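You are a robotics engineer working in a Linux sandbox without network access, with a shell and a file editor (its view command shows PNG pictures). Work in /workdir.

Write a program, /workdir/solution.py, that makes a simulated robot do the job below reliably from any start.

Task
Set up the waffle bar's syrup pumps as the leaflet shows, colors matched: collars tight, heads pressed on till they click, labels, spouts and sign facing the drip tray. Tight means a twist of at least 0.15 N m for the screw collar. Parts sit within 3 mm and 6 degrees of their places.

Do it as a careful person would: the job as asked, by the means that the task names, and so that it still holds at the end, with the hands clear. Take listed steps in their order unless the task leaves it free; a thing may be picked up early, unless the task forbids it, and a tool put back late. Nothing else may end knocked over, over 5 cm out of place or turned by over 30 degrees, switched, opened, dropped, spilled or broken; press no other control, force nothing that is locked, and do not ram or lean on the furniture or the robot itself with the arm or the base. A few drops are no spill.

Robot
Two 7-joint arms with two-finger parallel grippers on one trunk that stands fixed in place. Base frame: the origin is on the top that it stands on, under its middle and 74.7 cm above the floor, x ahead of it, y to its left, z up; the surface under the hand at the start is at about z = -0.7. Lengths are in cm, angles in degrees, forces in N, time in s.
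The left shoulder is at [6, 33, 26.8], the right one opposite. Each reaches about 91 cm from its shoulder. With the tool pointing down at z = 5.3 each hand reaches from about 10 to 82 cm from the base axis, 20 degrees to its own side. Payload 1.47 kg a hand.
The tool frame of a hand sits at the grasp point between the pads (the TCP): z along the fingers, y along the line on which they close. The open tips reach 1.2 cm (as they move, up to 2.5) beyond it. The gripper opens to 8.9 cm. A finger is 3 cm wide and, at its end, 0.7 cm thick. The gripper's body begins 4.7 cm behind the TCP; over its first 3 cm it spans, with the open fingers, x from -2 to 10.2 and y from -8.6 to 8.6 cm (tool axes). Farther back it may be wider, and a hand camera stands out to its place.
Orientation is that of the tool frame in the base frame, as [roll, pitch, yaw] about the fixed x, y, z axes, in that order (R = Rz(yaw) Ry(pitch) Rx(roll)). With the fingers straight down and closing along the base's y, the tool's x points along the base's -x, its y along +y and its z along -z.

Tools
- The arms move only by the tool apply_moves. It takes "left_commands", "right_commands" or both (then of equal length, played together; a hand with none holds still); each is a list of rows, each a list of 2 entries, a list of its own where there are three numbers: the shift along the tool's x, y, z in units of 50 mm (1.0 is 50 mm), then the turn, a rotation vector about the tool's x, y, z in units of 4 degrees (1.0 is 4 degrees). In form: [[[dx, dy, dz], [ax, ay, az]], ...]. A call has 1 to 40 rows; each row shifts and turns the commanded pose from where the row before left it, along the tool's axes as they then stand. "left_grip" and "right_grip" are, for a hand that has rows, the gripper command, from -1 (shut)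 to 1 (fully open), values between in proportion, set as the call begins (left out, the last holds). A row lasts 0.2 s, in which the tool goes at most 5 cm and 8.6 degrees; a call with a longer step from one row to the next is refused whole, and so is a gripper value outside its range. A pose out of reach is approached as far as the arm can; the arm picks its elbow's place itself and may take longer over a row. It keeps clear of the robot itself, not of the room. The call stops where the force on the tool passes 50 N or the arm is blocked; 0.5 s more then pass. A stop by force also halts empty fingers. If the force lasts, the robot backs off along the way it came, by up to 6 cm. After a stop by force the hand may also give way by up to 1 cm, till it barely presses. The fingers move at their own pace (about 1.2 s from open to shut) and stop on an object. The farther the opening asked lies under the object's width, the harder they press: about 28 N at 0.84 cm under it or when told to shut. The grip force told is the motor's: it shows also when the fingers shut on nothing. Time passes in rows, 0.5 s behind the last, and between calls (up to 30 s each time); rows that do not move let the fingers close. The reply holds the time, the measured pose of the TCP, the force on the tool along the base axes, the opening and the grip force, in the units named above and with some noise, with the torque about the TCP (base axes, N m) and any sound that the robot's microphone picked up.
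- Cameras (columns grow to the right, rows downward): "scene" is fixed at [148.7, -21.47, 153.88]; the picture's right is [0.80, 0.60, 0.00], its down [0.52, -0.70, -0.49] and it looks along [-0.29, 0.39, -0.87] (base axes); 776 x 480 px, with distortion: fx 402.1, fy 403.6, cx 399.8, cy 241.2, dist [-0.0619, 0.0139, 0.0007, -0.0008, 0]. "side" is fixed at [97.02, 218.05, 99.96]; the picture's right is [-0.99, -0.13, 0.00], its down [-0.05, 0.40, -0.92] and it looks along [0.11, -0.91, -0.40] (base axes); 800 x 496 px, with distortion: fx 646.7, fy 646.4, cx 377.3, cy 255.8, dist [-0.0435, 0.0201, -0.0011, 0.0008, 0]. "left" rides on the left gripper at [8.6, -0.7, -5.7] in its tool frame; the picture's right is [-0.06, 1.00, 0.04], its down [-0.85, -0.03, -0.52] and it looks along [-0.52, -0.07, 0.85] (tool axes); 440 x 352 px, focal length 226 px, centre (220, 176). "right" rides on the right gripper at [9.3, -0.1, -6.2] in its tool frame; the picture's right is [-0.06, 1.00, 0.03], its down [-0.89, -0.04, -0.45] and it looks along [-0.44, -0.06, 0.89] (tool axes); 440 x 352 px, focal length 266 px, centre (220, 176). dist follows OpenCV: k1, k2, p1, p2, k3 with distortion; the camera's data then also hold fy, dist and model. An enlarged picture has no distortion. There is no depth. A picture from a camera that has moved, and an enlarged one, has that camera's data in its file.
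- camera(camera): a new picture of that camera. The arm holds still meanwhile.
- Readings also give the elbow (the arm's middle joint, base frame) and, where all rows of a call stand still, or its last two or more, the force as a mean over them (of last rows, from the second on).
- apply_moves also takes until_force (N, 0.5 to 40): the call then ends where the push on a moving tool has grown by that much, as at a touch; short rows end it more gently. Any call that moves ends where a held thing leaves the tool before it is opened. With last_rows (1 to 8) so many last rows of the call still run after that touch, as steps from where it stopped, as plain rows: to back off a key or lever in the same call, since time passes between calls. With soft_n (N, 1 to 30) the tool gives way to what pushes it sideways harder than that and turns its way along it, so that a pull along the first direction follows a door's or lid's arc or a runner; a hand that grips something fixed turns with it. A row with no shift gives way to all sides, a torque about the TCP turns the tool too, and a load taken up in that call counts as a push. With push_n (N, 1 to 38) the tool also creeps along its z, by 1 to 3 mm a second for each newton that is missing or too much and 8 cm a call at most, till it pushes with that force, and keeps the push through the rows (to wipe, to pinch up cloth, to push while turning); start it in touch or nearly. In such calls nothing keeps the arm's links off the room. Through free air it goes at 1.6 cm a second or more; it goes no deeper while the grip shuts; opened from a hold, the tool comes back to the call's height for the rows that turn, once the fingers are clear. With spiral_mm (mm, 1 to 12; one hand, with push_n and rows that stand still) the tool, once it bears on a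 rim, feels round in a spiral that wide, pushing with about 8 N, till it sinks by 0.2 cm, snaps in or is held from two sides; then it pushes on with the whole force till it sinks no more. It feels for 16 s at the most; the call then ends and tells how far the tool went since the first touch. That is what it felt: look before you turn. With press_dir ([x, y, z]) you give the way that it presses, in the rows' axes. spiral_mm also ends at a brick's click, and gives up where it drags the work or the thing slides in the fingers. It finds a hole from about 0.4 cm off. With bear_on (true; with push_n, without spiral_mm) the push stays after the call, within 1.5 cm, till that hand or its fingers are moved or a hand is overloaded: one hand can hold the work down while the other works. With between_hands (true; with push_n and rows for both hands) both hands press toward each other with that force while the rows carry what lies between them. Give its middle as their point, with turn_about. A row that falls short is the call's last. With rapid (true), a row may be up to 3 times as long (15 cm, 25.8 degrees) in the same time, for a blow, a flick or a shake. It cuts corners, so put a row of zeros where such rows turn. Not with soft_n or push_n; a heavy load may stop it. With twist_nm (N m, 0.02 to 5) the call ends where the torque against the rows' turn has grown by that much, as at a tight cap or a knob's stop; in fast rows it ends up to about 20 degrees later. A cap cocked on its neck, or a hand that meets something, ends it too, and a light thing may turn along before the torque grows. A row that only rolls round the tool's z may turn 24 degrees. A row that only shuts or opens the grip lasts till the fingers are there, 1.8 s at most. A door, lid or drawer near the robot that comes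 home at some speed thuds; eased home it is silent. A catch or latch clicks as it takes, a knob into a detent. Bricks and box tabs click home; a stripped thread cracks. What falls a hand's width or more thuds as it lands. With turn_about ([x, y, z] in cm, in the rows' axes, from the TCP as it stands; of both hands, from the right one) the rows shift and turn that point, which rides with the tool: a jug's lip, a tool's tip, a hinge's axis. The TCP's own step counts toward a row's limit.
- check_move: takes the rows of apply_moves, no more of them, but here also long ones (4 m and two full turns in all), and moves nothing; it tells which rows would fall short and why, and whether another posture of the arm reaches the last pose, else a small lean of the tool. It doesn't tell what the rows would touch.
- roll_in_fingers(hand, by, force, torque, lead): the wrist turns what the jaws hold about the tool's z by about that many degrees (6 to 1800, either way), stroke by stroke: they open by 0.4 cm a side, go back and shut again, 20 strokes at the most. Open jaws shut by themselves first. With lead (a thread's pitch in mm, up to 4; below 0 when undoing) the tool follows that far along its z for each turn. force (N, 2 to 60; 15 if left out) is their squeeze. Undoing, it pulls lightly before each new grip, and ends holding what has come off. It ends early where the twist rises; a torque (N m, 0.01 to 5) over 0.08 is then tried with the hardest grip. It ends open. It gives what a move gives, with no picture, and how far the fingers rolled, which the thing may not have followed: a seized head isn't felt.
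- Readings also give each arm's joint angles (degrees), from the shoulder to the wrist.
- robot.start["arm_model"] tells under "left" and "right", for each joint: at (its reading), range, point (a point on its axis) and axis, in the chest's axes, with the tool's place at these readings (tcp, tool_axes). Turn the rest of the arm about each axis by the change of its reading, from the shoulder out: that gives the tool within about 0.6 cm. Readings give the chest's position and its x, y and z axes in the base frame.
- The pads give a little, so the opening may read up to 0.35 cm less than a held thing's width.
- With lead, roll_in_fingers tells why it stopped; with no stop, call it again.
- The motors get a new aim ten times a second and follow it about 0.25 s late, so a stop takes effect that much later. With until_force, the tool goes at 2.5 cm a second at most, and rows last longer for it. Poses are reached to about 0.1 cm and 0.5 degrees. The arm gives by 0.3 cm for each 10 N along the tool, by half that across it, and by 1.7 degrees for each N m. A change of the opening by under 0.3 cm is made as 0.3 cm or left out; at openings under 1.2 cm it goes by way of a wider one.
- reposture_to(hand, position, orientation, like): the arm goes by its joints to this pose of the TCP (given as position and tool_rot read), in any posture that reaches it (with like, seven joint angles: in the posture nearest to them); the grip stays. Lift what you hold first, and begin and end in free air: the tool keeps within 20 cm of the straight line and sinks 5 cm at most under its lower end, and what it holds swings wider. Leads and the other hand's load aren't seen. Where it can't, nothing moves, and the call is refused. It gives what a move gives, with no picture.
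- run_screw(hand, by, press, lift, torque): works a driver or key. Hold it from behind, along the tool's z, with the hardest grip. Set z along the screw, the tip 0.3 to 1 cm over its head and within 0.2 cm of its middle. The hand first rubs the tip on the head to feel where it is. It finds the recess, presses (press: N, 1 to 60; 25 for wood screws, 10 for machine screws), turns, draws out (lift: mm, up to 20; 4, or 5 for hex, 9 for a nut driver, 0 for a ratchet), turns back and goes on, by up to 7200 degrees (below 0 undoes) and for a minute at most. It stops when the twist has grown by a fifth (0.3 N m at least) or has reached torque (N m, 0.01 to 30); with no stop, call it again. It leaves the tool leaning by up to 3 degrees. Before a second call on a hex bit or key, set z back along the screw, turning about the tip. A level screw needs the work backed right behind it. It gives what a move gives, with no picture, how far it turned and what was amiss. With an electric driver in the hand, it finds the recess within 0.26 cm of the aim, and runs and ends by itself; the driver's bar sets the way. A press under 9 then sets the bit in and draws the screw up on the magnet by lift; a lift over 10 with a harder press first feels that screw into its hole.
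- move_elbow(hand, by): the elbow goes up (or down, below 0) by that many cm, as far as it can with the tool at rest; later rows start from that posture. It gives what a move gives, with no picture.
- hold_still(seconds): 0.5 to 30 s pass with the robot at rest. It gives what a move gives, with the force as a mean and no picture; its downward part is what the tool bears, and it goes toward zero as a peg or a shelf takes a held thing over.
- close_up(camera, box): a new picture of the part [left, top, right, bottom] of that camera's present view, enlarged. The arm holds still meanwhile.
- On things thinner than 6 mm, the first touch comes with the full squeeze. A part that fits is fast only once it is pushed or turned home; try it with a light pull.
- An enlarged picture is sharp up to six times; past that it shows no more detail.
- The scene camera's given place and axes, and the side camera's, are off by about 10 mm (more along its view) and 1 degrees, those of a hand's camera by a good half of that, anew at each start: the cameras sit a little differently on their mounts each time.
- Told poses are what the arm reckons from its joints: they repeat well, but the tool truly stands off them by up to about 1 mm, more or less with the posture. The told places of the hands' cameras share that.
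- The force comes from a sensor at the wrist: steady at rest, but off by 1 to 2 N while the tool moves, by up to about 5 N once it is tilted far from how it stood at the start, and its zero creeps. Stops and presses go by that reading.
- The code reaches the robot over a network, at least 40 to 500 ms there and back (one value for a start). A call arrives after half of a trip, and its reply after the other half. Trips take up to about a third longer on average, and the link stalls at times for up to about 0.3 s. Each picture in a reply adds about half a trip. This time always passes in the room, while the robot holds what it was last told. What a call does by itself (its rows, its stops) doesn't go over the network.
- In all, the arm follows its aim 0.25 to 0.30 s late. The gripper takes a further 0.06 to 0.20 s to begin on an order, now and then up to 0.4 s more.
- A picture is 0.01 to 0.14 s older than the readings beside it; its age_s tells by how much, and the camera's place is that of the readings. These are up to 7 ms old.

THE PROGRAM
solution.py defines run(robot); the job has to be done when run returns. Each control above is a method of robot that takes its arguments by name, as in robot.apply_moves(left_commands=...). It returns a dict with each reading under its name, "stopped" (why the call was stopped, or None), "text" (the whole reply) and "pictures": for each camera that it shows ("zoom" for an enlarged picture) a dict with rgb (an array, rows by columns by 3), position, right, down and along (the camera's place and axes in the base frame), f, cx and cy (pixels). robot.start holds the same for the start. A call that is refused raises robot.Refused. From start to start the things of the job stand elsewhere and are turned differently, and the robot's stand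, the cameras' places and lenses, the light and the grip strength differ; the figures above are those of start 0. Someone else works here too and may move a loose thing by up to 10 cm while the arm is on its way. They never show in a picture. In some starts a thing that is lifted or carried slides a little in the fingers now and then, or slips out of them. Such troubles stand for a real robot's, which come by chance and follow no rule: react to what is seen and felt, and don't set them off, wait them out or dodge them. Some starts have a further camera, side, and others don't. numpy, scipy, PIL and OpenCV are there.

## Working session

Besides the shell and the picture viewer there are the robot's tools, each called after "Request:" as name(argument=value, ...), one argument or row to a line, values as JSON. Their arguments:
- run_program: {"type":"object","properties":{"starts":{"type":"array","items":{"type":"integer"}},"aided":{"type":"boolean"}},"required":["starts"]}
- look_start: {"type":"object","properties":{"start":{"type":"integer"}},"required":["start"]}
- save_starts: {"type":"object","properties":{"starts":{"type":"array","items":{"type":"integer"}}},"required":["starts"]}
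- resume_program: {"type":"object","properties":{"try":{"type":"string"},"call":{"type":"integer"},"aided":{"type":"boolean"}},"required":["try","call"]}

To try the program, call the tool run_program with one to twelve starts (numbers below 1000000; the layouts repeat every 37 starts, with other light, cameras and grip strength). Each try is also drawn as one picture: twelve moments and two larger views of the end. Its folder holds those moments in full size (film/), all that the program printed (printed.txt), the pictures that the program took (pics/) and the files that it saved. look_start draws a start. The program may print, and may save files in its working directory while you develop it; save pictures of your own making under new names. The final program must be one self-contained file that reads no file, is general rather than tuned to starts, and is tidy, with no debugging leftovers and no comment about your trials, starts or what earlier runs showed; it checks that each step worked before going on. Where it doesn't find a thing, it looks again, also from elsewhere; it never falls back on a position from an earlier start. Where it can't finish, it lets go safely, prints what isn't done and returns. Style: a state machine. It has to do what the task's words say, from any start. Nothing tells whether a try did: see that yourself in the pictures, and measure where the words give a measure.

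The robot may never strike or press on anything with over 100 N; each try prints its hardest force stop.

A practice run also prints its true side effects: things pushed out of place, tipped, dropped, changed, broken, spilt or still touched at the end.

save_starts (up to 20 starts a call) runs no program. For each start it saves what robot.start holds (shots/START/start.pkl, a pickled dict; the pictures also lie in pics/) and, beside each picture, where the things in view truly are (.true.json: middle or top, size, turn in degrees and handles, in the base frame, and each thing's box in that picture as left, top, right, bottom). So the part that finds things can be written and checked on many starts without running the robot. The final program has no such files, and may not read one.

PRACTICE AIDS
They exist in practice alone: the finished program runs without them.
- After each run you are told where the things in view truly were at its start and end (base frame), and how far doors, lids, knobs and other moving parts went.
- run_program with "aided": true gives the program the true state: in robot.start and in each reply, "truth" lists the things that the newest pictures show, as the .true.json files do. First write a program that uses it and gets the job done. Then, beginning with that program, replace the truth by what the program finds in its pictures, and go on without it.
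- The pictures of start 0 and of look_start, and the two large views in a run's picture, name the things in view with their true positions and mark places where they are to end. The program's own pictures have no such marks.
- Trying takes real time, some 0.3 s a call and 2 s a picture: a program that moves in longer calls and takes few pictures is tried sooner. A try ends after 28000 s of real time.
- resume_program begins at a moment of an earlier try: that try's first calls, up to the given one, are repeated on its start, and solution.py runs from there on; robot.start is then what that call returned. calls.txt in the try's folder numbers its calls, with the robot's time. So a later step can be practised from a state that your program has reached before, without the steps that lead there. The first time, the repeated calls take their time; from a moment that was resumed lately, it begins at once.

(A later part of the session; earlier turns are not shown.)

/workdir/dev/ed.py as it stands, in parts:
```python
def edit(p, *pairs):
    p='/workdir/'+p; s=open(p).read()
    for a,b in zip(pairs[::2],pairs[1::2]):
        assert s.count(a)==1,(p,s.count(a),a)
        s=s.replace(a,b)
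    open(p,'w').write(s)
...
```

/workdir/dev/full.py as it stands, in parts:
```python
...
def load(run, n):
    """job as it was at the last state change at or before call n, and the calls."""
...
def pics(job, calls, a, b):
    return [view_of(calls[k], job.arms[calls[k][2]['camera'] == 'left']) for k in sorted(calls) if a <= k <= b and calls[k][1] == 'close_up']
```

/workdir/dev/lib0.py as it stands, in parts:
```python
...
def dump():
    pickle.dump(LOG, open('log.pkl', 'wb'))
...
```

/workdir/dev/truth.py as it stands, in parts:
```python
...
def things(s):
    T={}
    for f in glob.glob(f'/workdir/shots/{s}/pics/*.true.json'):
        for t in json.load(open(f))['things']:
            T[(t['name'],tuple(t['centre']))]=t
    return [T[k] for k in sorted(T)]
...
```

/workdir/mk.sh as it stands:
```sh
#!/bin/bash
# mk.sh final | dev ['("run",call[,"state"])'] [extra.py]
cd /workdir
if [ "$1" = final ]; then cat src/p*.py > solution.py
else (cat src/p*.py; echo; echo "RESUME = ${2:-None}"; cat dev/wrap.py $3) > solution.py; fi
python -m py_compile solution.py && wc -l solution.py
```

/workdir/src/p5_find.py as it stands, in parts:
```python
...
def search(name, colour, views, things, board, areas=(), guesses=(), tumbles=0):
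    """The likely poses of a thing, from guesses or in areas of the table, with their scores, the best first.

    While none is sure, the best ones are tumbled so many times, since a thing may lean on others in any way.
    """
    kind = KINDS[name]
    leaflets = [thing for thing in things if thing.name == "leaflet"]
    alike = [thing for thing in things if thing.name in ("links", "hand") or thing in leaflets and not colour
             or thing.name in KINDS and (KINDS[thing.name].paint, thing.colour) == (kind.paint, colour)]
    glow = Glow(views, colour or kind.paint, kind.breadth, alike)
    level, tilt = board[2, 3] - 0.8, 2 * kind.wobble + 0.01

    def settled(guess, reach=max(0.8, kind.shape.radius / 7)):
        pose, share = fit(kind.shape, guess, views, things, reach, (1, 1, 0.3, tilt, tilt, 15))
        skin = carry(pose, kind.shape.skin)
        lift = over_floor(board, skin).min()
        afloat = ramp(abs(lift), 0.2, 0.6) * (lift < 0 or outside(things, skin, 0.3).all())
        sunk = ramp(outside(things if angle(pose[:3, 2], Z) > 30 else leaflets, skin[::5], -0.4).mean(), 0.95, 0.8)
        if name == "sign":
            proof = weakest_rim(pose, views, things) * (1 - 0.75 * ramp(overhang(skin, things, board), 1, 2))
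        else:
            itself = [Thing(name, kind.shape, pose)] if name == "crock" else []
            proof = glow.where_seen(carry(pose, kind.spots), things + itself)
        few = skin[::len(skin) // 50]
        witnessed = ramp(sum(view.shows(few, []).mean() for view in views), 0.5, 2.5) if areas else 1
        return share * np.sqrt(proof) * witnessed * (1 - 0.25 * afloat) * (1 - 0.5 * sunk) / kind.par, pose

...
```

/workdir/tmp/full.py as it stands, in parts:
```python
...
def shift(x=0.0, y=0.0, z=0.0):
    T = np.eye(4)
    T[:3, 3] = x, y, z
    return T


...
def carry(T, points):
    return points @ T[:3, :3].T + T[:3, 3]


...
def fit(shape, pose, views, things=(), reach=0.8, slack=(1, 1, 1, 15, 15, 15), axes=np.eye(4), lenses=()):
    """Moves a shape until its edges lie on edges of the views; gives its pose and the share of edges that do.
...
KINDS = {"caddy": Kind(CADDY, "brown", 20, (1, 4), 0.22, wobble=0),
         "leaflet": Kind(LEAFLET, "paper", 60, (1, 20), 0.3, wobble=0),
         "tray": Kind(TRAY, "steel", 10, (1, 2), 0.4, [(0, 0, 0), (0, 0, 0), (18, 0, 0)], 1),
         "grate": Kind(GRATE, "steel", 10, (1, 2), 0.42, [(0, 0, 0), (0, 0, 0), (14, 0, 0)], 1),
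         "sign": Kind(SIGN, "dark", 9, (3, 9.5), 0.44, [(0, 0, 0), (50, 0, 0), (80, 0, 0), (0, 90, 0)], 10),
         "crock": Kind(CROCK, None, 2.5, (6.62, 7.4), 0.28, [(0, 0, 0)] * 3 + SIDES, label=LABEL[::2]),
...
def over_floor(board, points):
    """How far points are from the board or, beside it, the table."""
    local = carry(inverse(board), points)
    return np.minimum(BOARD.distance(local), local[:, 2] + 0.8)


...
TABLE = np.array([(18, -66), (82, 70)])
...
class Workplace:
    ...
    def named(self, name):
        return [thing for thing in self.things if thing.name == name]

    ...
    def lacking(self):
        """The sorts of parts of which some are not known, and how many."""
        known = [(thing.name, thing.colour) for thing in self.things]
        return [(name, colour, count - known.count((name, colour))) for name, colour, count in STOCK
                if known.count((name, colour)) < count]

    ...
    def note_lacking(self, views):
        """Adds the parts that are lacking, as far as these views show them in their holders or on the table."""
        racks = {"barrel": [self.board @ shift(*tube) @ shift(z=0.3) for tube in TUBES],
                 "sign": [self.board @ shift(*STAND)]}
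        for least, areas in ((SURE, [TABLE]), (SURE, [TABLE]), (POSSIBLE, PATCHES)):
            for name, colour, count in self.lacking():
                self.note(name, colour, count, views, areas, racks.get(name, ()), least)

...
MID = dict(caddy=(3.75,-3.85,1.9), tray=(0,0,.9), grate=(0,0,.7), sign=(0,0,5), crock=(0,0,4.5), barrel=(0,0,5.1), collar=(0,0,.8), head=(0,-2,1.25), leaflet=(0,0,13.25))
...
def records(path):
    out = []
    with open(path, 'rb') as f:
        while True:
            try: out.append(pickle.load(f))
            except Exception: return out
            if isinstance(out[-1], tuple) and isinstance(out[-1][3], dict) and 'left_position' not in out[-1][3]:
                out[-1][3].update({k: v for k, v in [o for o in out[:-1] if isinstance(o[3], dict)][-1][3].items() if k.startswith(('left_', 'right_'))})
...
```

```bash
cd /workdir; grep -v " \.[rlp]" runs/037_start461/trace.txt | grep -E "== (seek|take|locate|trace)|search (tray|grate|caddy)|refine" | cut -c1-180 | head -50
```

```text
  34  search caddy  [0.99, 0.48, 0.41, 0.29] [41.51 -6.65 -0.44] z[ 0. -0.  1.] yaw85.1 ERR[-0.14 -0.14 -0.34] tilt 0.0/0 yaw 85.0 3.5s
  34  search grate  [1.24, 0.83, 0.66, 0.25] [61.98 -2.41 -0.01] z[ 0.03 -0.    1.  ] yaw84.5 ERR[-0.1  -0.01  0.09] tilt 1.8/0 yaw 85.0 6.5s
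  34  search tray  [0.79, 0.78, 0.75, 0.63] [ 30.86 -27.85  -2.12] z[-0.04  0.01  1.  ] yaw84.6 ERR[-32.57   3.26  -2.03] tilt 2.3/0 yaw 81.0 3.8s
  34  search tray  [0.83, 0.78, 0.76, 0.75] [ 30.43 -32.55  -2.1 ] z[-0.05  0.01  1.  ] yaw84.5 ERR[-33.01  -1.44  -2.  ] tilt 2.6/0 yaw 81.0 4.2s
  36 == take_stock [None] left 214s
  43  refine sign [ 38.07 -37.76   0.33] z[ 0. -0.  1.] yaw84.6 ERR[-0.03  0.04  0.03] tilt 0.0/0 yaw -95.0
  43 == locate [tray] right 230s
  49  search tray  [0.6, 0.55, 0.55, 0.35] [ 30.47 -32.5   -2.17] z[-0.11  0.01  0.99] yaw84.4 ERR[-33.03  -1.39  -2.07] tilt 6.4/0 yaw 81.0 6.5s
  49 == trace [tray] right 248s
  55  search tray  [0.54, 0.54, 0.49, 0.29] [ 30.76 -29.11  -2.23] z[-0.07  0.01  1.  ] yaw-95.4 ERR[-32.71   1.99  -2.13] tilt 4.2/0 yaw 81.0 1.3s
  61  search tray  [0.67, 0.66, 0.63, 0.32] [ 31.88 -17.97  -2.15] z[-0.1  0.   1. ] yaw-95.5 ERR[-31.6   13.13  -2.06] tilt 5.5/0 yaw 81.0 4.2s
  61 == locate [tray] right 275s
  67  search tray  [0.6, 0.51, 0.5, 0.29] [ 31.77 -17.1   -2.45] z[-0.03  0.    1.  ] yaw-95.5 ERR[-31.66  14.    -2.35] tilt 1.7/0 yaw 81.0 7.1s
  67  refine tray [ 31.72 -17.13  -2.42] z[-0.  0.  1.] yaw-95.5 ERR[-31.68  13.97  -2.32] tilt 0.0/0 yaw 81.0
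  73 == locate [tray] right 326s
  81  search tray  [0.55, 0.55, 0.43, 0.16] [ 31.46 -20.74  -2.44] z[-0.05  0.01  1.  ] yaw-95.5 ERR[-31.98  10.36  -2.34] tilt 2.7/0 yaw 81.0 7.0s
  87  search tray  [0.55, 0.49, 0.44, 0.32] [ 31.62 -20.55  -2.12] z[-0.08  0.01  1.  ] yaw84.5 ERR[-31.84  10.55  -2.03] tilt 4.3/0 yaw 81.0 7.2s
  87  refine tray [ 31.4  -20.53  -2.37] z[-0.  0.  1.] yaw84.4 ERR[-32.    10.57  -2.27] tilt 0.0/0 yaw 81.0
  93 == locate [tray] right 399s
 101  search tray  [0.59, 0.55, 0.36, 0.28] [ 31.8  -17.11  -2.4 ] z[-0.04  0.01  1.  ] yaw84.5 ERR[-31.63  14.    -2.3 ] tilt 2.3/0 yaw 81.0 6.9s
 101  refine tray [ 31.73 -17.13  -2.41] z[-0.  0.  1.] yaw84.5 ERR[-31.67  13.97  -2.31] tilt 0.0/0 yaw 81.0
 107 == locate [tray] right 452s
 115  search tray  [0.59, 0.59, 0.37, 0.16] [ 31.8  -17.1   -2.47] z[-0.04  0.01  1.  ] yaw84.4 ERR[-31.64  14.01  -2.37] tilt 2.3/0 yaw 81.0 6.9s
 121  search tray  [0.53, 0.5, 0.22, 0.22] [ 31.64 -20.2   -2.09] z[-0.07  0.01  1.  ] yaw84.6 ERR[-31.82  10.9   -1.99] tilt 4.0/0 yaw 81.0 7.1s
 121  refine tray [ 31.6  -20.21  -2.14] z[-0. -0.  1.] yaw84.3 ERR[-31.8   10.89  -2.04] tilt 0.0/0 yaw 81.0
 127 == locate [tray] right 525s
 135  search tray  [0.59, 0.47, 0.47, 0.39] [ 31.8  -17.08  -2.44] z[-0.03  0.01  1.  ] yaw-95.5 ERR[-31.63  14.02  -2.34] tilt 2.0/0 yaw 81.0 7.0s
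 135  refine tray [ 31.75 -17.1   -2.45] z[-0.  0.  1.] yaw-95.5 ERR[-31.65  14.    -2.35] tilt 0.0/0 yaw 81.0
 141 == locate [tray] right 576s
 149  search tray  [0.58, 0.56, 0.37, 0.24] [ 31.82 -17.09  -2.44] z[-0.05  0.01  1.  ] yaw-95.5 ERR[-31.62  14.01  -2.34] tilt 3.1/0 yaw 81.0 7.0s
 155  search tray  [0.51, 0.5, 0.42, 0.26] [ 31.08 -26.15  -2.15] z[-0.08  0.01  1.  ] yaw-95.5 ERR[-32.39   4.96  -2.05] tilt 4.5/0 yaw 81.0 6.1s
 155  refine tray [ 30.99 -25.84  -2.02] z[-0. -0.  1.] yaw-95.6 ERR[-32.41   5.26  -1.92] tilt 0.0/0 yaw 81.0
 161 == locate [tray] right 643s
 169  search tray  [0.56, 0.52, 0.49, 0.38] [ 31.45 -20.63  -2.44] z[-0.04  0.    1.  ] yaw-95.4 ERR[-31.98  10.47  -2.34] tilt 2.2/0 yaw 81.0 6.8s
 169  refine tray [ 31.39 -20.63  -2.41] z[-0. -0.  1.] yaw-95.4 ERR[-32.01  10.47  -2.31] tilt 0.0/0 yaw 81.0
 175 == locate [tray] right 693s
 183  search tray  [0.58, 0.52, 0.49, 0.38] [ 31.78 -17.1   -2.42] z[-0.04  0.    1.  ] yaw-95.5 ERR[-31.65  14.    -2.32] tilt 2.0/0 yaw 81.0 8.3s
 183  refine tray [ 31.71 -17.13  -2.38] z[-0.  0.  1.] yaw-95.6 ERR[-31.69  13.97  -2.28] tilt 0.0/0 yaw 81.0
 189 == locate [tray] right 767s
 197  search tray  [0.6, 0.43, 0.37, 0.34] [ 31.8  -17.1   -2.47] z[-0.03  0.    1.  ] yaw-95.5 ERR[-31.63  14.01  -2.37] tilt 2.0/0 yaw 81.0 7.2s
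 203  search tray  [0.55, 0.51, 0.45, 0.38] [ 31.79 -17.06  -2.42] z[-0.05  0.01  1.  ] yaw-95.4 ERR[-31.65  14.05  -2.32] tilt 2.8/0 yaw 81.0 6.9s
 203  refine tray [ 31.71 -17.05  -2.41] z[-0.  0.  1.] yaw-95.6 ERR[-31.69  14.05  -2.31] tilt 0.0/0 yaw 81.0
 209 == locate [tray] right 838s
 217  search tray  [0.56, 0.5, 0.31, 0.2] [ 31.78 -17.09  -2.45] z[-0.04  0.    1.  ] yaw-95.6 ERR[-31.66  14.01  -2.35] tilt 2.5/0 yaw 81.0 7.0s
 223  search tray  [0.54, 0.51, 0.48, 0.39] [ 31.8  -17.07  -2.42] z[-0.04  0.01  1.  ] yaw-95.4 ERR[-31.64  14.04  -2.32] tilt 2.5/0 yaw 81.0 7.5s
 223  refine tray [ 31.72 -17.05  -2.4 ] z[-0.  0.  1.] yaw-95.6 ERR[-31.68  14.05  -2.3 ] tilt 0.0/0 yaw 81.0
```

```bash
cd /workdir && python -m dev.v 037_start461 1 18 36 1 raw
```

```text
(no output)
```

View /workdir/tmp/m.png

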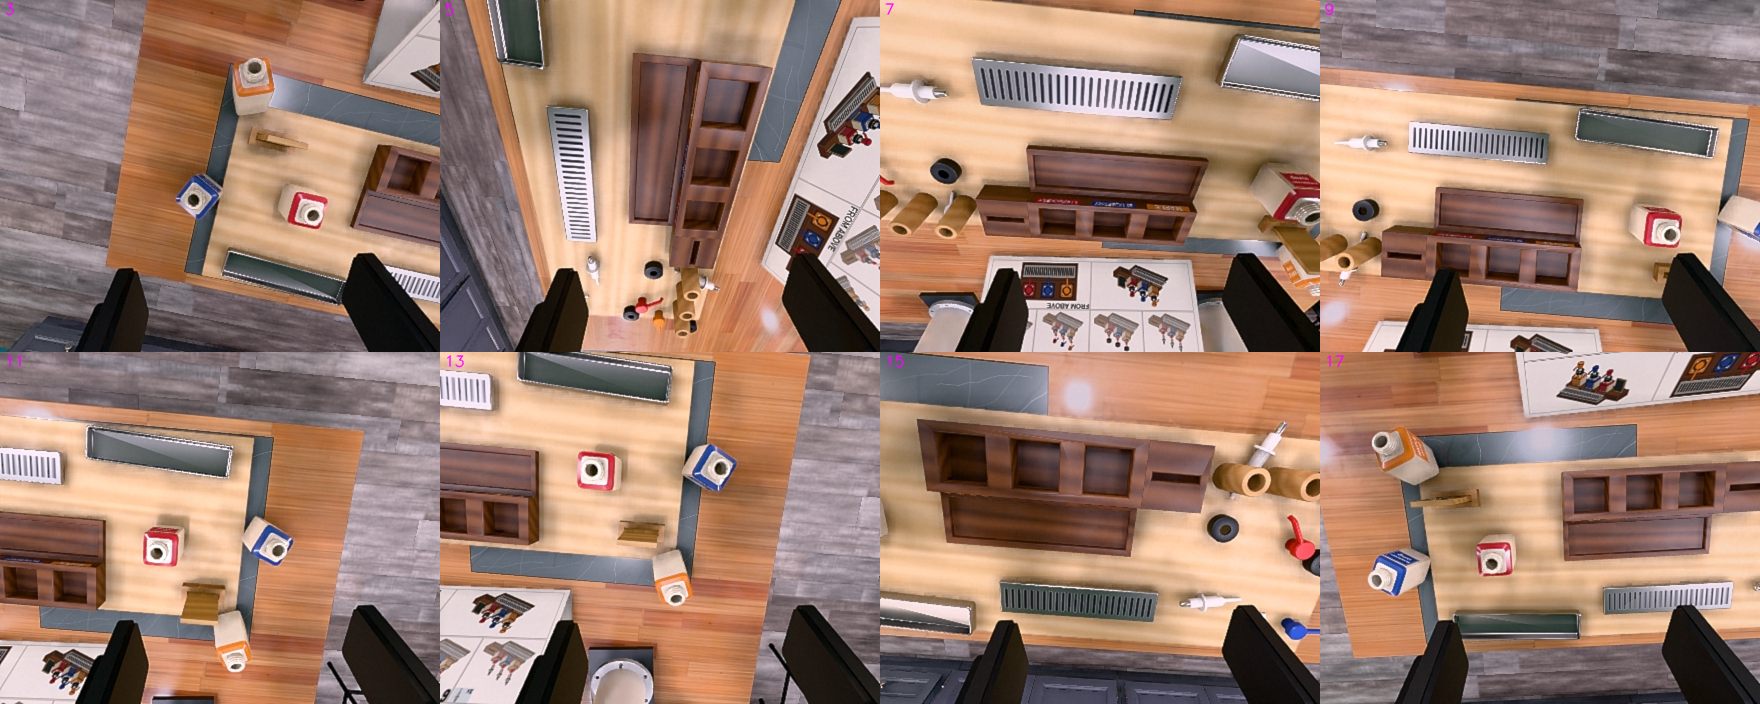

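```bash
cd /workdir && cat dev/t_sur.py; ls -d runs/0{23,26,27,28,29,30,31,32,33,36,37}_* | wc -l; ls runs/023_start111 runs/028_start235 | head -20; df -h . | tail -1
```

```text
"""python -m dev.t_sur 'glob' [all]: redo the survey's search on recorded views, compare with the layout's truth"""
from dev.full import *
import dev.full as F
from dev.truth import things as tthings
COL={'maple':'orange','blueberry':'blue','strawberry':'red'}
for r in sorted(glob.glob('runs/'+sys.argv[1])):
    r=r.split('/')[1]; n=[s for s in records(f'runs/{r}/states.pkl') if s['name']=='read_labels'][0]['n']
    job,calls,st=load(r,n); V=pics(job,calls,1,n)[-16:]; t0=time.process_time()
    S={}; old=F.search
    def spy_(name,colour,*a,**k):
        f=old(name,colour,*a,**k); S[name,colour]=distinct2(sorted(S.get((name,colour),[])+f,key=lambda e:-e[0])); return f
    F.search=spy_
    if len(sys.argv)>2: job.next_tour=lambda: V; job.survey()
    else: job.things=job.things[:4]; job.note_lacking(V)
    F.search=old
    T=tthings(int(r.split('start')[1])%37); out=[]
    for (name,colour),f in S.items():
        ts=[t for t in T if t['name'].split()[-1]==name and (not colour or COL.get(t['name'].split()[0],t['name'].split()[0])==colour)]
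        ok=[any(np.linalg.norm((carry(p,np.array(MID[name],float))-t['centre'])[:2])<2.5 for t in ts) for _,p in f]
        good=[round(float(s)*100) for (s,_),o in zip(f,ok) if o][:len(ts)]
        known=[t for t in job.things if t.name==name]
        bad=[round(float(s)*100) for (s,p),o in zip(f,ok) if not o and (len(good)<len(ts) or outside(known,sprinkle(Thing(name,KINDS[name].shape,p)),.3).mean()>.75)][:1]
        out.append(f"{name[:3]}{(colour or '')[:1]} {'/'.join(map(str,good))}|{bad[0] if bad else ''}"+('!!!' if len(good)<len(ts) or bad and good and min(good)<=bad[0] else ''))
    print(r,' '.join(out),f'{time.process_time()-t0:.0f}s',flush=True)
84
runs/028_start235:
calls.pkl
calls.txt
film
film.png
pics
printed.txt
solution.py
states.pkl
trace.txt
/dev/vda        252G   12G   70G  14% /ls: cannot access 'runs/023_*': No such file or directory
ls: cannot access 'runs/026_*': No such file or directory
ls: cannot access 'runs/027_*': No such file or directory
ls: cannot access 'runs/023_start111': No such file or directory
```

```bash
cd /workdir && cat > dev/t_lift.py <<'EOF'
"""python -m dev.t_lift k n: redo the surveys; save every scored pose with its lift and whether it's true"""
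from dev.full import *
import dev.full as F
from dev.truth import things as tthings
COL={'maple':'orange','blueberry':'blue','strawberry':'red'}
def head(path, n):
    out=[]
    with open(path,'rb') as f:
        while len(out)<n:
            try: out.append(pickle.load(f))
            except Exception: break
    return out
F.records=lambda p: head(p, 80 if 'calls' in p else 3)
runs={r.split('start')[1]:r for r in sorted(glob.glob('runs/0[1-9]*/states.pkl'))}
runs=sorted(runs.values())[int(sys.argv[1])::int(sys.argv[2])]; R=[]
for r in runs:
    r=r.split('/')[1]; n=[s for s in F.records(f'runs/{r}/states.pkl') if s['name']=='read_labels'][0]['n']
    job,calls,st=load(r,n); V=pics(job,calls,1,n)[-16:]
    T=tthings(int(r.split('start')[1])%37); old=F.search
    def ok(name,colour,p): return any(np.linalg.norm((carry(p,np.array(MID[name],float))-t['centre'])[:2])<2.5 for t in T if t['name'].split()[-1]==name and (not colour or COL.get(t['name'].split()[0],t['name'].split()[0])==colour))
    def spy_(name,colour,*a,**k):
        f=old(name,colour,*a,**k)
        R.append((r,name,colour,[(float(s),float(over_floor(job.board,carry(p,KINDS[name].shape.skin)).min()),ok(name,colour,p),p) for s,p in f[:40]])); return f
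    F.search=spy_; job.things=job.things[:4]; job.note_lacking(V); F.search=old
    print(r,'wrong',[(t.name,t.doubtful) for t in job.things[4:] if not ok(t.name,t.colour,t.pose)],'lacking',job.lacking(),flush=True)
    pickle.dump(R,open(f'tmp/lift{sys.argv[1]}.pkl','wb'))
EOF
export OMP_NUM_THREADS=1; python -m dev.t_lift 0 2 > tmp/l0.txt 2>&1 & python -m dev.t_lift 1 2 > tmp/l1.txt 2>&1; wait; grep -hv "wrong \[\] lacking \[\]" tmp/l0.txt tmp/l1.txt
```

```text
Traceback (most recent call last):
  File "/workdir/dev/t_lift.py", line 17, in <module>
    r=r.split('/')[1]; n=[s for s in F.records(f'runs/{r}/states.pkl') if s['name']=='read_labels'][0]['n']
                         ~~~~~~~~~~~~~~~~~~~~~~~~~~~~~~~~~~~~~~~~~~~~~~~~~~~~~~~~~~~~~~~~~~~~~~~~~~^^^
IndexError: list index out of range
Traceback (most recent call last):
  File "/workdir/dev/t_lift.py", line 18, in <module>
    job,calls,st=load(r,n); V=pics(job,calls,1,n)[-16:]
                              ~~~~^^^^^^^^^^^^^^^
  File "/workdir/dev/full.py", line 29, in pics
    return [view_of(calls[k], job.arms[calls[k][2]['camera'] == 'left']) for k in sorted(calls) if a <= k <= b and calls[k][1] == 'close_up']
            ~~~~~~~^^^^^^^^^^^^^^^^^^^^^^^^^^^^^^^^^^^^^^^^^^^^^^^^^^^^^
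  File "/workdir/tmp/full.py", line 2090, in view_of
    v = View(r['pictures']['zoom'], arm.lens, arm.mount, r[side+'_gripper_width']); v.n = n; v.truth = r.get('truth'); return v
                                                         ~^^^^^^^^^^^^^^^^^^^^^^^
KeyError: 'right_gripper_width'
```

```bash
cd /workdir && python - <<'EOF'
s=open('dev/t_lift.py').read()
s=s.replace("runs/0[1-9]*/states.pkl'))}","runs/0[23]*/states.pkl')) if r>'runs/028'}")
open('dev/t_lift.py','w').write(s)
EOF
export OMP_NUM_THREADS=1; python -m dev.t_lift 0 2 > tmp/l0.txt 2>&1 & python -m dev.t_lift 1 2 > tmp/l1.txt 2>&1; wait; grep -hv "wrong \[\] lacking \[\]" tmp/l0.txt tmp/l1.txt
```

```text
Still running in the background as job /tmp/bash_jobs.1000/b32faeff26bd (pid 15792).
```

```bash
cd /workdir && sleep 570; wc -l tmp/l0.txt tmp/l1.txt; tail -2 tmp/l0.txt
```

```text
  23 tmp/l0.txt
  23 tmp/l1.txt
  46 total
031_start338 wrong [] lacking []
031_start342 wrong [] lacking []
```

```bash
cd /workdir && cat /tmp/bash_jobs.1000/b32faeff26bd/stdout | cut -c1-160; cat > dev/t_lift2.py <<'EOF'
import pickle, numpy as np
np.set_printoptions(precision=2,suppress=True,linewidth=200)
R=pickle.load(open('tmp/lift0.pkl','rb'))+pickle.load(open('tmp/lift1.pkl','rb'))
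for name in ('tray','grate','crock','head','collar','barrel','sign'):
    G=[];B=[];M=[]
    for r,n,c,f in R:
        if n!=name: continue
        g=[x for x in f if x[2]]; b=[x for x in f if not x[2]]
        if g: G.append(g[0][:2])
        if b: B.append(b[0][:2])
        M.append(((g[0][0] if g else 0)-(b[0][0] if b else 0),r[9:],np.round(g[0][:2],2).tolist() if g else None,np.round(b[0][:2],2).tolist() if b else None))
    if not G: continue
    G=np.array(G);B=np.array(B);H=B[B[:,0]>.45]
    print(name,len(M),'true score',np.percentile(G[:,0],[0,5,50]),'lift',np.percentile(G[:,1],[0,2,10,50,100]),'| false>.45:',len(H),'lift',np.percentile(H[:,1],[0,25,50,75]) if len(H) else '')
    print('   ',[m[1:] for m in sorted(M,key=lambda m:m[0])[:5]])
EOF
python -m dev.t_lift2
```

```text
028_start248 wrong [('collar', False)] lacking []
033_start426 wrong [('barrel', True)] lacking []
029_start278 wrong [('barrel', True)] lacking []
031_start352 wrong [('barrel', True)] lacking []
037_start457 wrong [('collar', False)] lacking []
037_start461 wrong [('tray', False)] lacking []
tray 98 true score [0.64 0.71 0.94] lift [-1.44 -1.31 -0.56 -0.35 -0.12] | false>.45: 97 lift [-3.84 -1.6  -1.34 -0.31]
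    [('387', None, [0.65, -1.62]), ('388', [0.64, -1.31], [0.66, -1.6]), ('461', [0.81, -0.36], [0.83, -1.4]), ('461', [0.76, -0.41], [0.78, -1.64]), ('310', [0.65, -1.22], [0.66, -1.62])]
grate 82 true score [0.93 0.97 1.17] lift [-0.28 -0.24 -0.1  -0.    0.15] | false>.45: 82 lift [-0.3  -0.08 -0.01  0.03]
    [('427', [1.0, 0.09], [0.97, 0.01]), ('266', [0.97, -0.27], [0.9, -0.24]), ('323', [1.0, -0.06], [0.93, -0.01]), ('437', [1.12, 0.08], [1.0, 0.04]), ('342', [0.96, -0.15], [0.83, -0.16])]
crock 246 true score [0.86 1.02 1.29] lift [-0.06 -0.01  0.03  0.09  0.24] | false>.45: 28 lift [-0.19  0.28  0.6   1.21]
    [('345', [0.94, 0.08], [0.5, 0.97]), ('334', [1.1, 0.14], [0.55, 0.01]), ('308', [1.12, 0.09], [0.56, 0.67]), ('317', [0.86, 0.09], [0.29, -0.34]), ('253', [0.9, 0.22], [0.31, 0.65])]
head 266 true score [0.35 0.78 1.13] lift [-0.3  -0.19 -0.12 -0.01  0.2 ] | false>.45: 216 lift [-0.31 -0.1  -0.04  0.02]
    [('314', None, [0.36, 0.09]), ('458', None, [0.29, -0.06]), ('310', None, [0.26, -0.2]), ('314', None, [0.24, -0.06]), ('456', [0.46, 0.16], [0.45, -0.24])]
collar 122 true score [0.23 0.49 1.11] lift [-0.89 -0.4  -0.1   0.02  2.14] | false>.45: 46 lift [-0.51 -0.25 -0.01  0.08]
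    [('333', [0.23, -0.85], [0.75, -0.21]), ('278', [0.49, 2.14], [0.86, 0.07]), ('376', [0.36, -0.89], [0.66, -0.02]), ('426', [0.54, 2.06], [0.75, 0.3]), ('278', [0.29, -0.1], [0.38, 0.1])]
barrel 98 true score [0.35 0.76 1.28] lift [-0.77 -0.17  0.05  0.14  0.37] | false>.45: 15 lift [-0.25 -0.03  0.04  0.14]
    [('352', None, [0.47, 0.02]), ('278', None, [0.36, -0.3]), ('241', None, [0.33, 1.9]), ('426', None, [0.33, -0.04]), ('352', None, [0.31, -0.13])]
```

```bash
cd /workdir && grep -n -A3 "^TRAY\|^GRATE\b\|^BOARD" src/p2_shapes.py | cut -c1-150; cat > dev/t_tray.py <<'EOF'
"""python -m dev.t_tray k n name: redo the surveys' search for one kind"""
from dev.full import *
import dev.full as F
from dev.truth import things as tthings
def head(path, n):
    out=[]
    with open(path,'rb') as f:
        while len(out)<n:
            try: out.append(pickle.load(f))
            except Exception: break
    return out
F.records=lambda p: head(p, 80 if 'calls' in p else 3)
runs={r.split('start')[1]:r for r in sorted(glob.glob('runs/0[23]*/states.pkl')) if r>'runs/028'}
runs=sorted(runs.values())[int(sys.argv[1])::int(sys.argv[2])]; name=sys.argv[3]
if len(sys.argv)>4: runs=[r for r in runs if r[14:17] in sys.argv[4]]
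for r in runs:
    r=r.split('/')[1]; n=[s for s in F.records(f'runs/{r}/states.pkl') if s['name']=='read_labels'][0]['n']
    job,calls,st=load(r,n); V=pics(job,calls,1,n)[-16:]
    T=tthings(int(r.split('start')[1])%37)
    def ok(p): return any(np.linalg.norm((carry(p,np.array(MID[name],float))-t['centre'])[:2]*(1,.2))<2.5 for t in T if t['name'].split()[-1]==name)
    things=job.things[:4]+(job.named('grate') if name=='tray' else []); t0=time.process_time()
    f=search(name,None,V,things,job.board,[TABLE])
    d=lambda x: '%.2f %.2f %s'%(x[0][0],over_floor(job.board,carry(x[0][1],KINDS[name].shape.skin)).min(),x[0][1][:2,3].round()) if x else '0 0'
    print(r[9:],d([x for x in f if ok(x[1])]),'|',d([x for x in f if not ok(x[1])]),f'{time.process_time()-t0:.0f}s',flush=True)
EOF
cat > tmp/e1.py <<'EOF'
from dev.ed import *
edit('src/p5_find.py','''        skin = carry(pose, kind.shape.skin)
        lift = over_floor(board, skin).min()
''','''        lift = over_floor(board, carry(pose, kind.shape.skin)).min()
        if lift < -0.4:
            pose, share = fit(kind.shape, shift(z=-lift) @ pose, views, things, 0.8, (1, 1, 0.001, tilt, tilt, 15))
        skin = carry(pose, kind.shape.skin)
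        lift = over_floor(board, skin).min()
''')
EOF
PYTHONPATH=. python tmp/e1.py; export OMP_NUM_THREADS=1; L=387,388,461,310,457,444,235,239,246,259,260,261; python -m dev.t_tray 0 2 tray $L & python -m dev.t_tray 1 2 tray $L; wait
```

```text
139:BOARD = Shape([box((-38, 44), (-28, 6), (-4, 0))], grain=1.0)
140-HOLDERS = Shape([*(lathe((1.65, 0), (1.65, 6.55)) + tube for tube in TUBES),
141-                 box((-35.4, -27.6), (-0.9, 2.0), (0, 1.65))], grain=0.3)
142-PEDESTAL = Shape(vague=[lathe((7, -27), (7, 2), sides=12)], lines=[loop(1, 1, 0)], grain=1.5)
--
145:TRAY = Shape(vague=[np.vstack([loop(12, 2.69, z, 0.46) for z in (0, 1.74)])],
146-             lines=[loop(12, 2.69, 1.75, 0.46), loop(11.73, 2.42, 1.78, 0.2)], grain=0.4)
147-SLITS = np.linspace(-11.04, 11.04, 24)
148:GRATE = Shape(vague=[box((-12, 12), (-2.7, 2.7), (0.6, 1.34)), box((-11.6, 11.6), (-2.3, 2.3), (0, 0.6))],
149-              lines=[loop(11.98, 2.66, 1.35), *(loop(0.2, 1.7, 1.35, 0.19) + [x, 0, 0] for x in SLITS)], grain=0.4)
150-SIGN = Shape([box((-2.8, 2.8), (-0.4, 0.4), (0, 10))], grain=0.3)
151-CROCK = Shape([np.vstack([loop(2.68, 2.68, z, 0.6) for z in (0, 6.6)]),
235 1.08 -0.27 [ 62. -28.] | 0.44 -0.45 [ 34. -13.] 6s
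239 0.81 -0.03 [ 63. -31.] | 0.46 -0.21 [ 31. -28.] 6s
246 1.15 -0.23 [ 61. -24.] | 0.34 -1.71 [ 33. -13.] 5s
259 0.91 -0.37 [ 64. -17.] | 0.55 -0.36 [63. -5.] 6s
260 1.00 -0.25 [ 57. -30.] | 0.63 -0.29 [ 59. -15.] 6s
261 1.13 -0.25 [ 61. -15.] | 0.66 -0.27 [60.  1.] 6s
387 0.81 -0.38 [ 63. -31.] | 0.47 -0.24 [ 32. -18.] 6s
310 0.80 -0.17 [ 66. -22.] | 0.42 -0.71 [ 54. -38.] 6s
457 0.97 -0.37 [ 62. -29.] | 0.47 -0.41 [ 34. -16.] 5s
388 0.68 -0.43 [ 62. -21.] | 0.43 0.02 [ 77. -36.] 6s
461 0.77 -0.39 [ 63. -31.] | 0.51 -0.46 [ 31. -28.] 6s
444 1.03 -0.33 [ 64. -17.] | 0.46 -0.66 [ 35. -21.] 6s
```

```bash
cd /workdir && cat > tmp/e1.py <<'EOF'
from dev.ed import *
edit('src/p5_find.py','''        if lift < -0.4:
''','''        if lift < -0.4 and name not in ("caddy", "leaflet"):
''',
'''    While none is sure, the best ones are tumbled so many times, since a thing may lean on others in any way.
''','''    A part that would lie sunk in the table is raised and fitted again. While no pose is sure, the best ones are
    tumbled so many times, since a thing may lean on others in any way.
''')
EOF
PYTHONPATH=. python tmp/e1.py
export OMP_NUM_THREADS=1; python -m dev.t_lift 0 2 > tmp/l0.txt 2>&1 & python -m dev.t_lift 1 2 > tmp/l1.txt 2>&1; wait; grep -hv "wrong \[\] lacking \[\]" tmp/l0.txt tmp/l1.txt; python -m dev.t_lift2
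```

```text
Still running in the background as job /tmp/bash_jobs.1000/ecc383cadb19 (pid 16291).
```

```bash
sleep 575; cd /workdir; wc -l tmp/l0.txt
```

```text
29 tmp/l0.txt
```

```bash
for i in $(seq 110); do [ -f /tmp/bash_jobs.1000/ecc383cadb19/rc ] && break; sleep 5; done; cut -c1-230 /tmp/bash_jobs.1000/ecc383cadb19/stdout
```

```text
028_start248 wrong [('collar', False)] lacking []
031_start333 wrong [('collar', True)] lacking []
033_start426 wrong [('barrel', True)] lacking []
029_start278 wrong [('barrel', True)] lacking []
031_start352 wrong [('barrel', True)] lacking []
tray 94 true score [0.4  0.71 0.94] lift [-0.46 -0.44 -0.38 -0.29 -0.03] | false>.45: 89 lift [-1.76 -0.36 -0.31 -0.25]
    [('308', None, [0.71, -0.27]), ('310', None, [0.62, -0.31]), ('461', None, [0.52, -0.44]), ('461', [0.4, -0.46], [0.56, -1.76]), ('437', [0.86, -0.38], [0.85, -0.29])]
grate 82 true score [0.93 1.04 1.18] lift [-0.22 -0.16 -0.09 -0.01  0.15] | false>.45: 82 lift [-0.3  -0.06  0.    0.04]
    [('323', [1.05, -0.09], [0.93, 0.0]), ('308', [1.09, 0.02], [0.96, -0.01]), ('314', [1.01, -0.19], [0.86, -0.18]), ('267', [1.11, -0.01], [0.96, 0.05]), ('307', [1.19, 0.05], [1.03, 0.0])]
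crock 246 true score [0.87 1.02 1.29] lift [-0.06 -0.01  0.03  0.09  0.24] | false>.45: 28 lift [-0.21  0.24  0.49  1.1 ]
    [('345', [0.94, 0.08], [0.48, 1.08]), ('334', [1.1, 0.16], [0.56, 0.22]), ('317', [0.87, 0.08], [0.29, 0.96]), ('253', [0.9, 0.22], [0.31, 1.01]), ('334', [0.99, 0.16], [0.37, -0.08])]
head 266 true score [0.33 0.78 1.13] lift [-0.3  -0.19 -0.11 -0.    0.2 ] | false>.45: 213 lift [-0.3  -0.1  -0.04  0.01]
    [('458', None, [0.29, -0.11]), ('314', None, [0.28, -0.32]), ('314', None, [0.22, 0.12]), ('266', [0.33, -0.03], [0.44, 0.07]), ('458', [0.35, 0.01], [0.31, -0.21])]
collar 124 true score [0.23 0.58 1.11] lift [-0.33 -0.24 -0.08  0.02  2.17] | false>.45: 43 lift [-0.37 -0.08  0.01  0.08]
    [('333', [0.33, 0.11], [0.59, -0.26]), ('308', [0.52, -0.27], [0.68, 0.0]), ('278', [0.23, 0.16], [0.38, 0.1]), ('352', [0.25, 0.12], [0.33, 0.07]), ('426', [0.23, 0.52], [0.29, 0.1])]
barrel 105 true score [0.27 0.57 1.27] lift [-0.36 -0.24 -0.    0.13  0.33] | false>.45: 18 lift [-0.25 -0.04  0.08  0.15]
    [('352', None, [0.45, -0.09]), ('278', None, [0.43, -0.35]), ('278', None, [0.37, -0.31]), ('241', None, [0.33, 1.9]), ('426', None, [0.32, -0.0])]
```

```bash
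cd /workdir && export OMP_NUM_THREADS=1 && timeout 500 python -m dev.fake 9 && ./mk.sh final && cp solution.py old/final_038.py && cp -r src old/src_v2_run038 && awk 'length>120' solution.py; python -m pyflakes solution.py 2>/dev/null | head
```

```text
The syrup pumps are set up.
mem 246 calls 639 pics 194 real 144s cpu 145s
2011 solution.py
```

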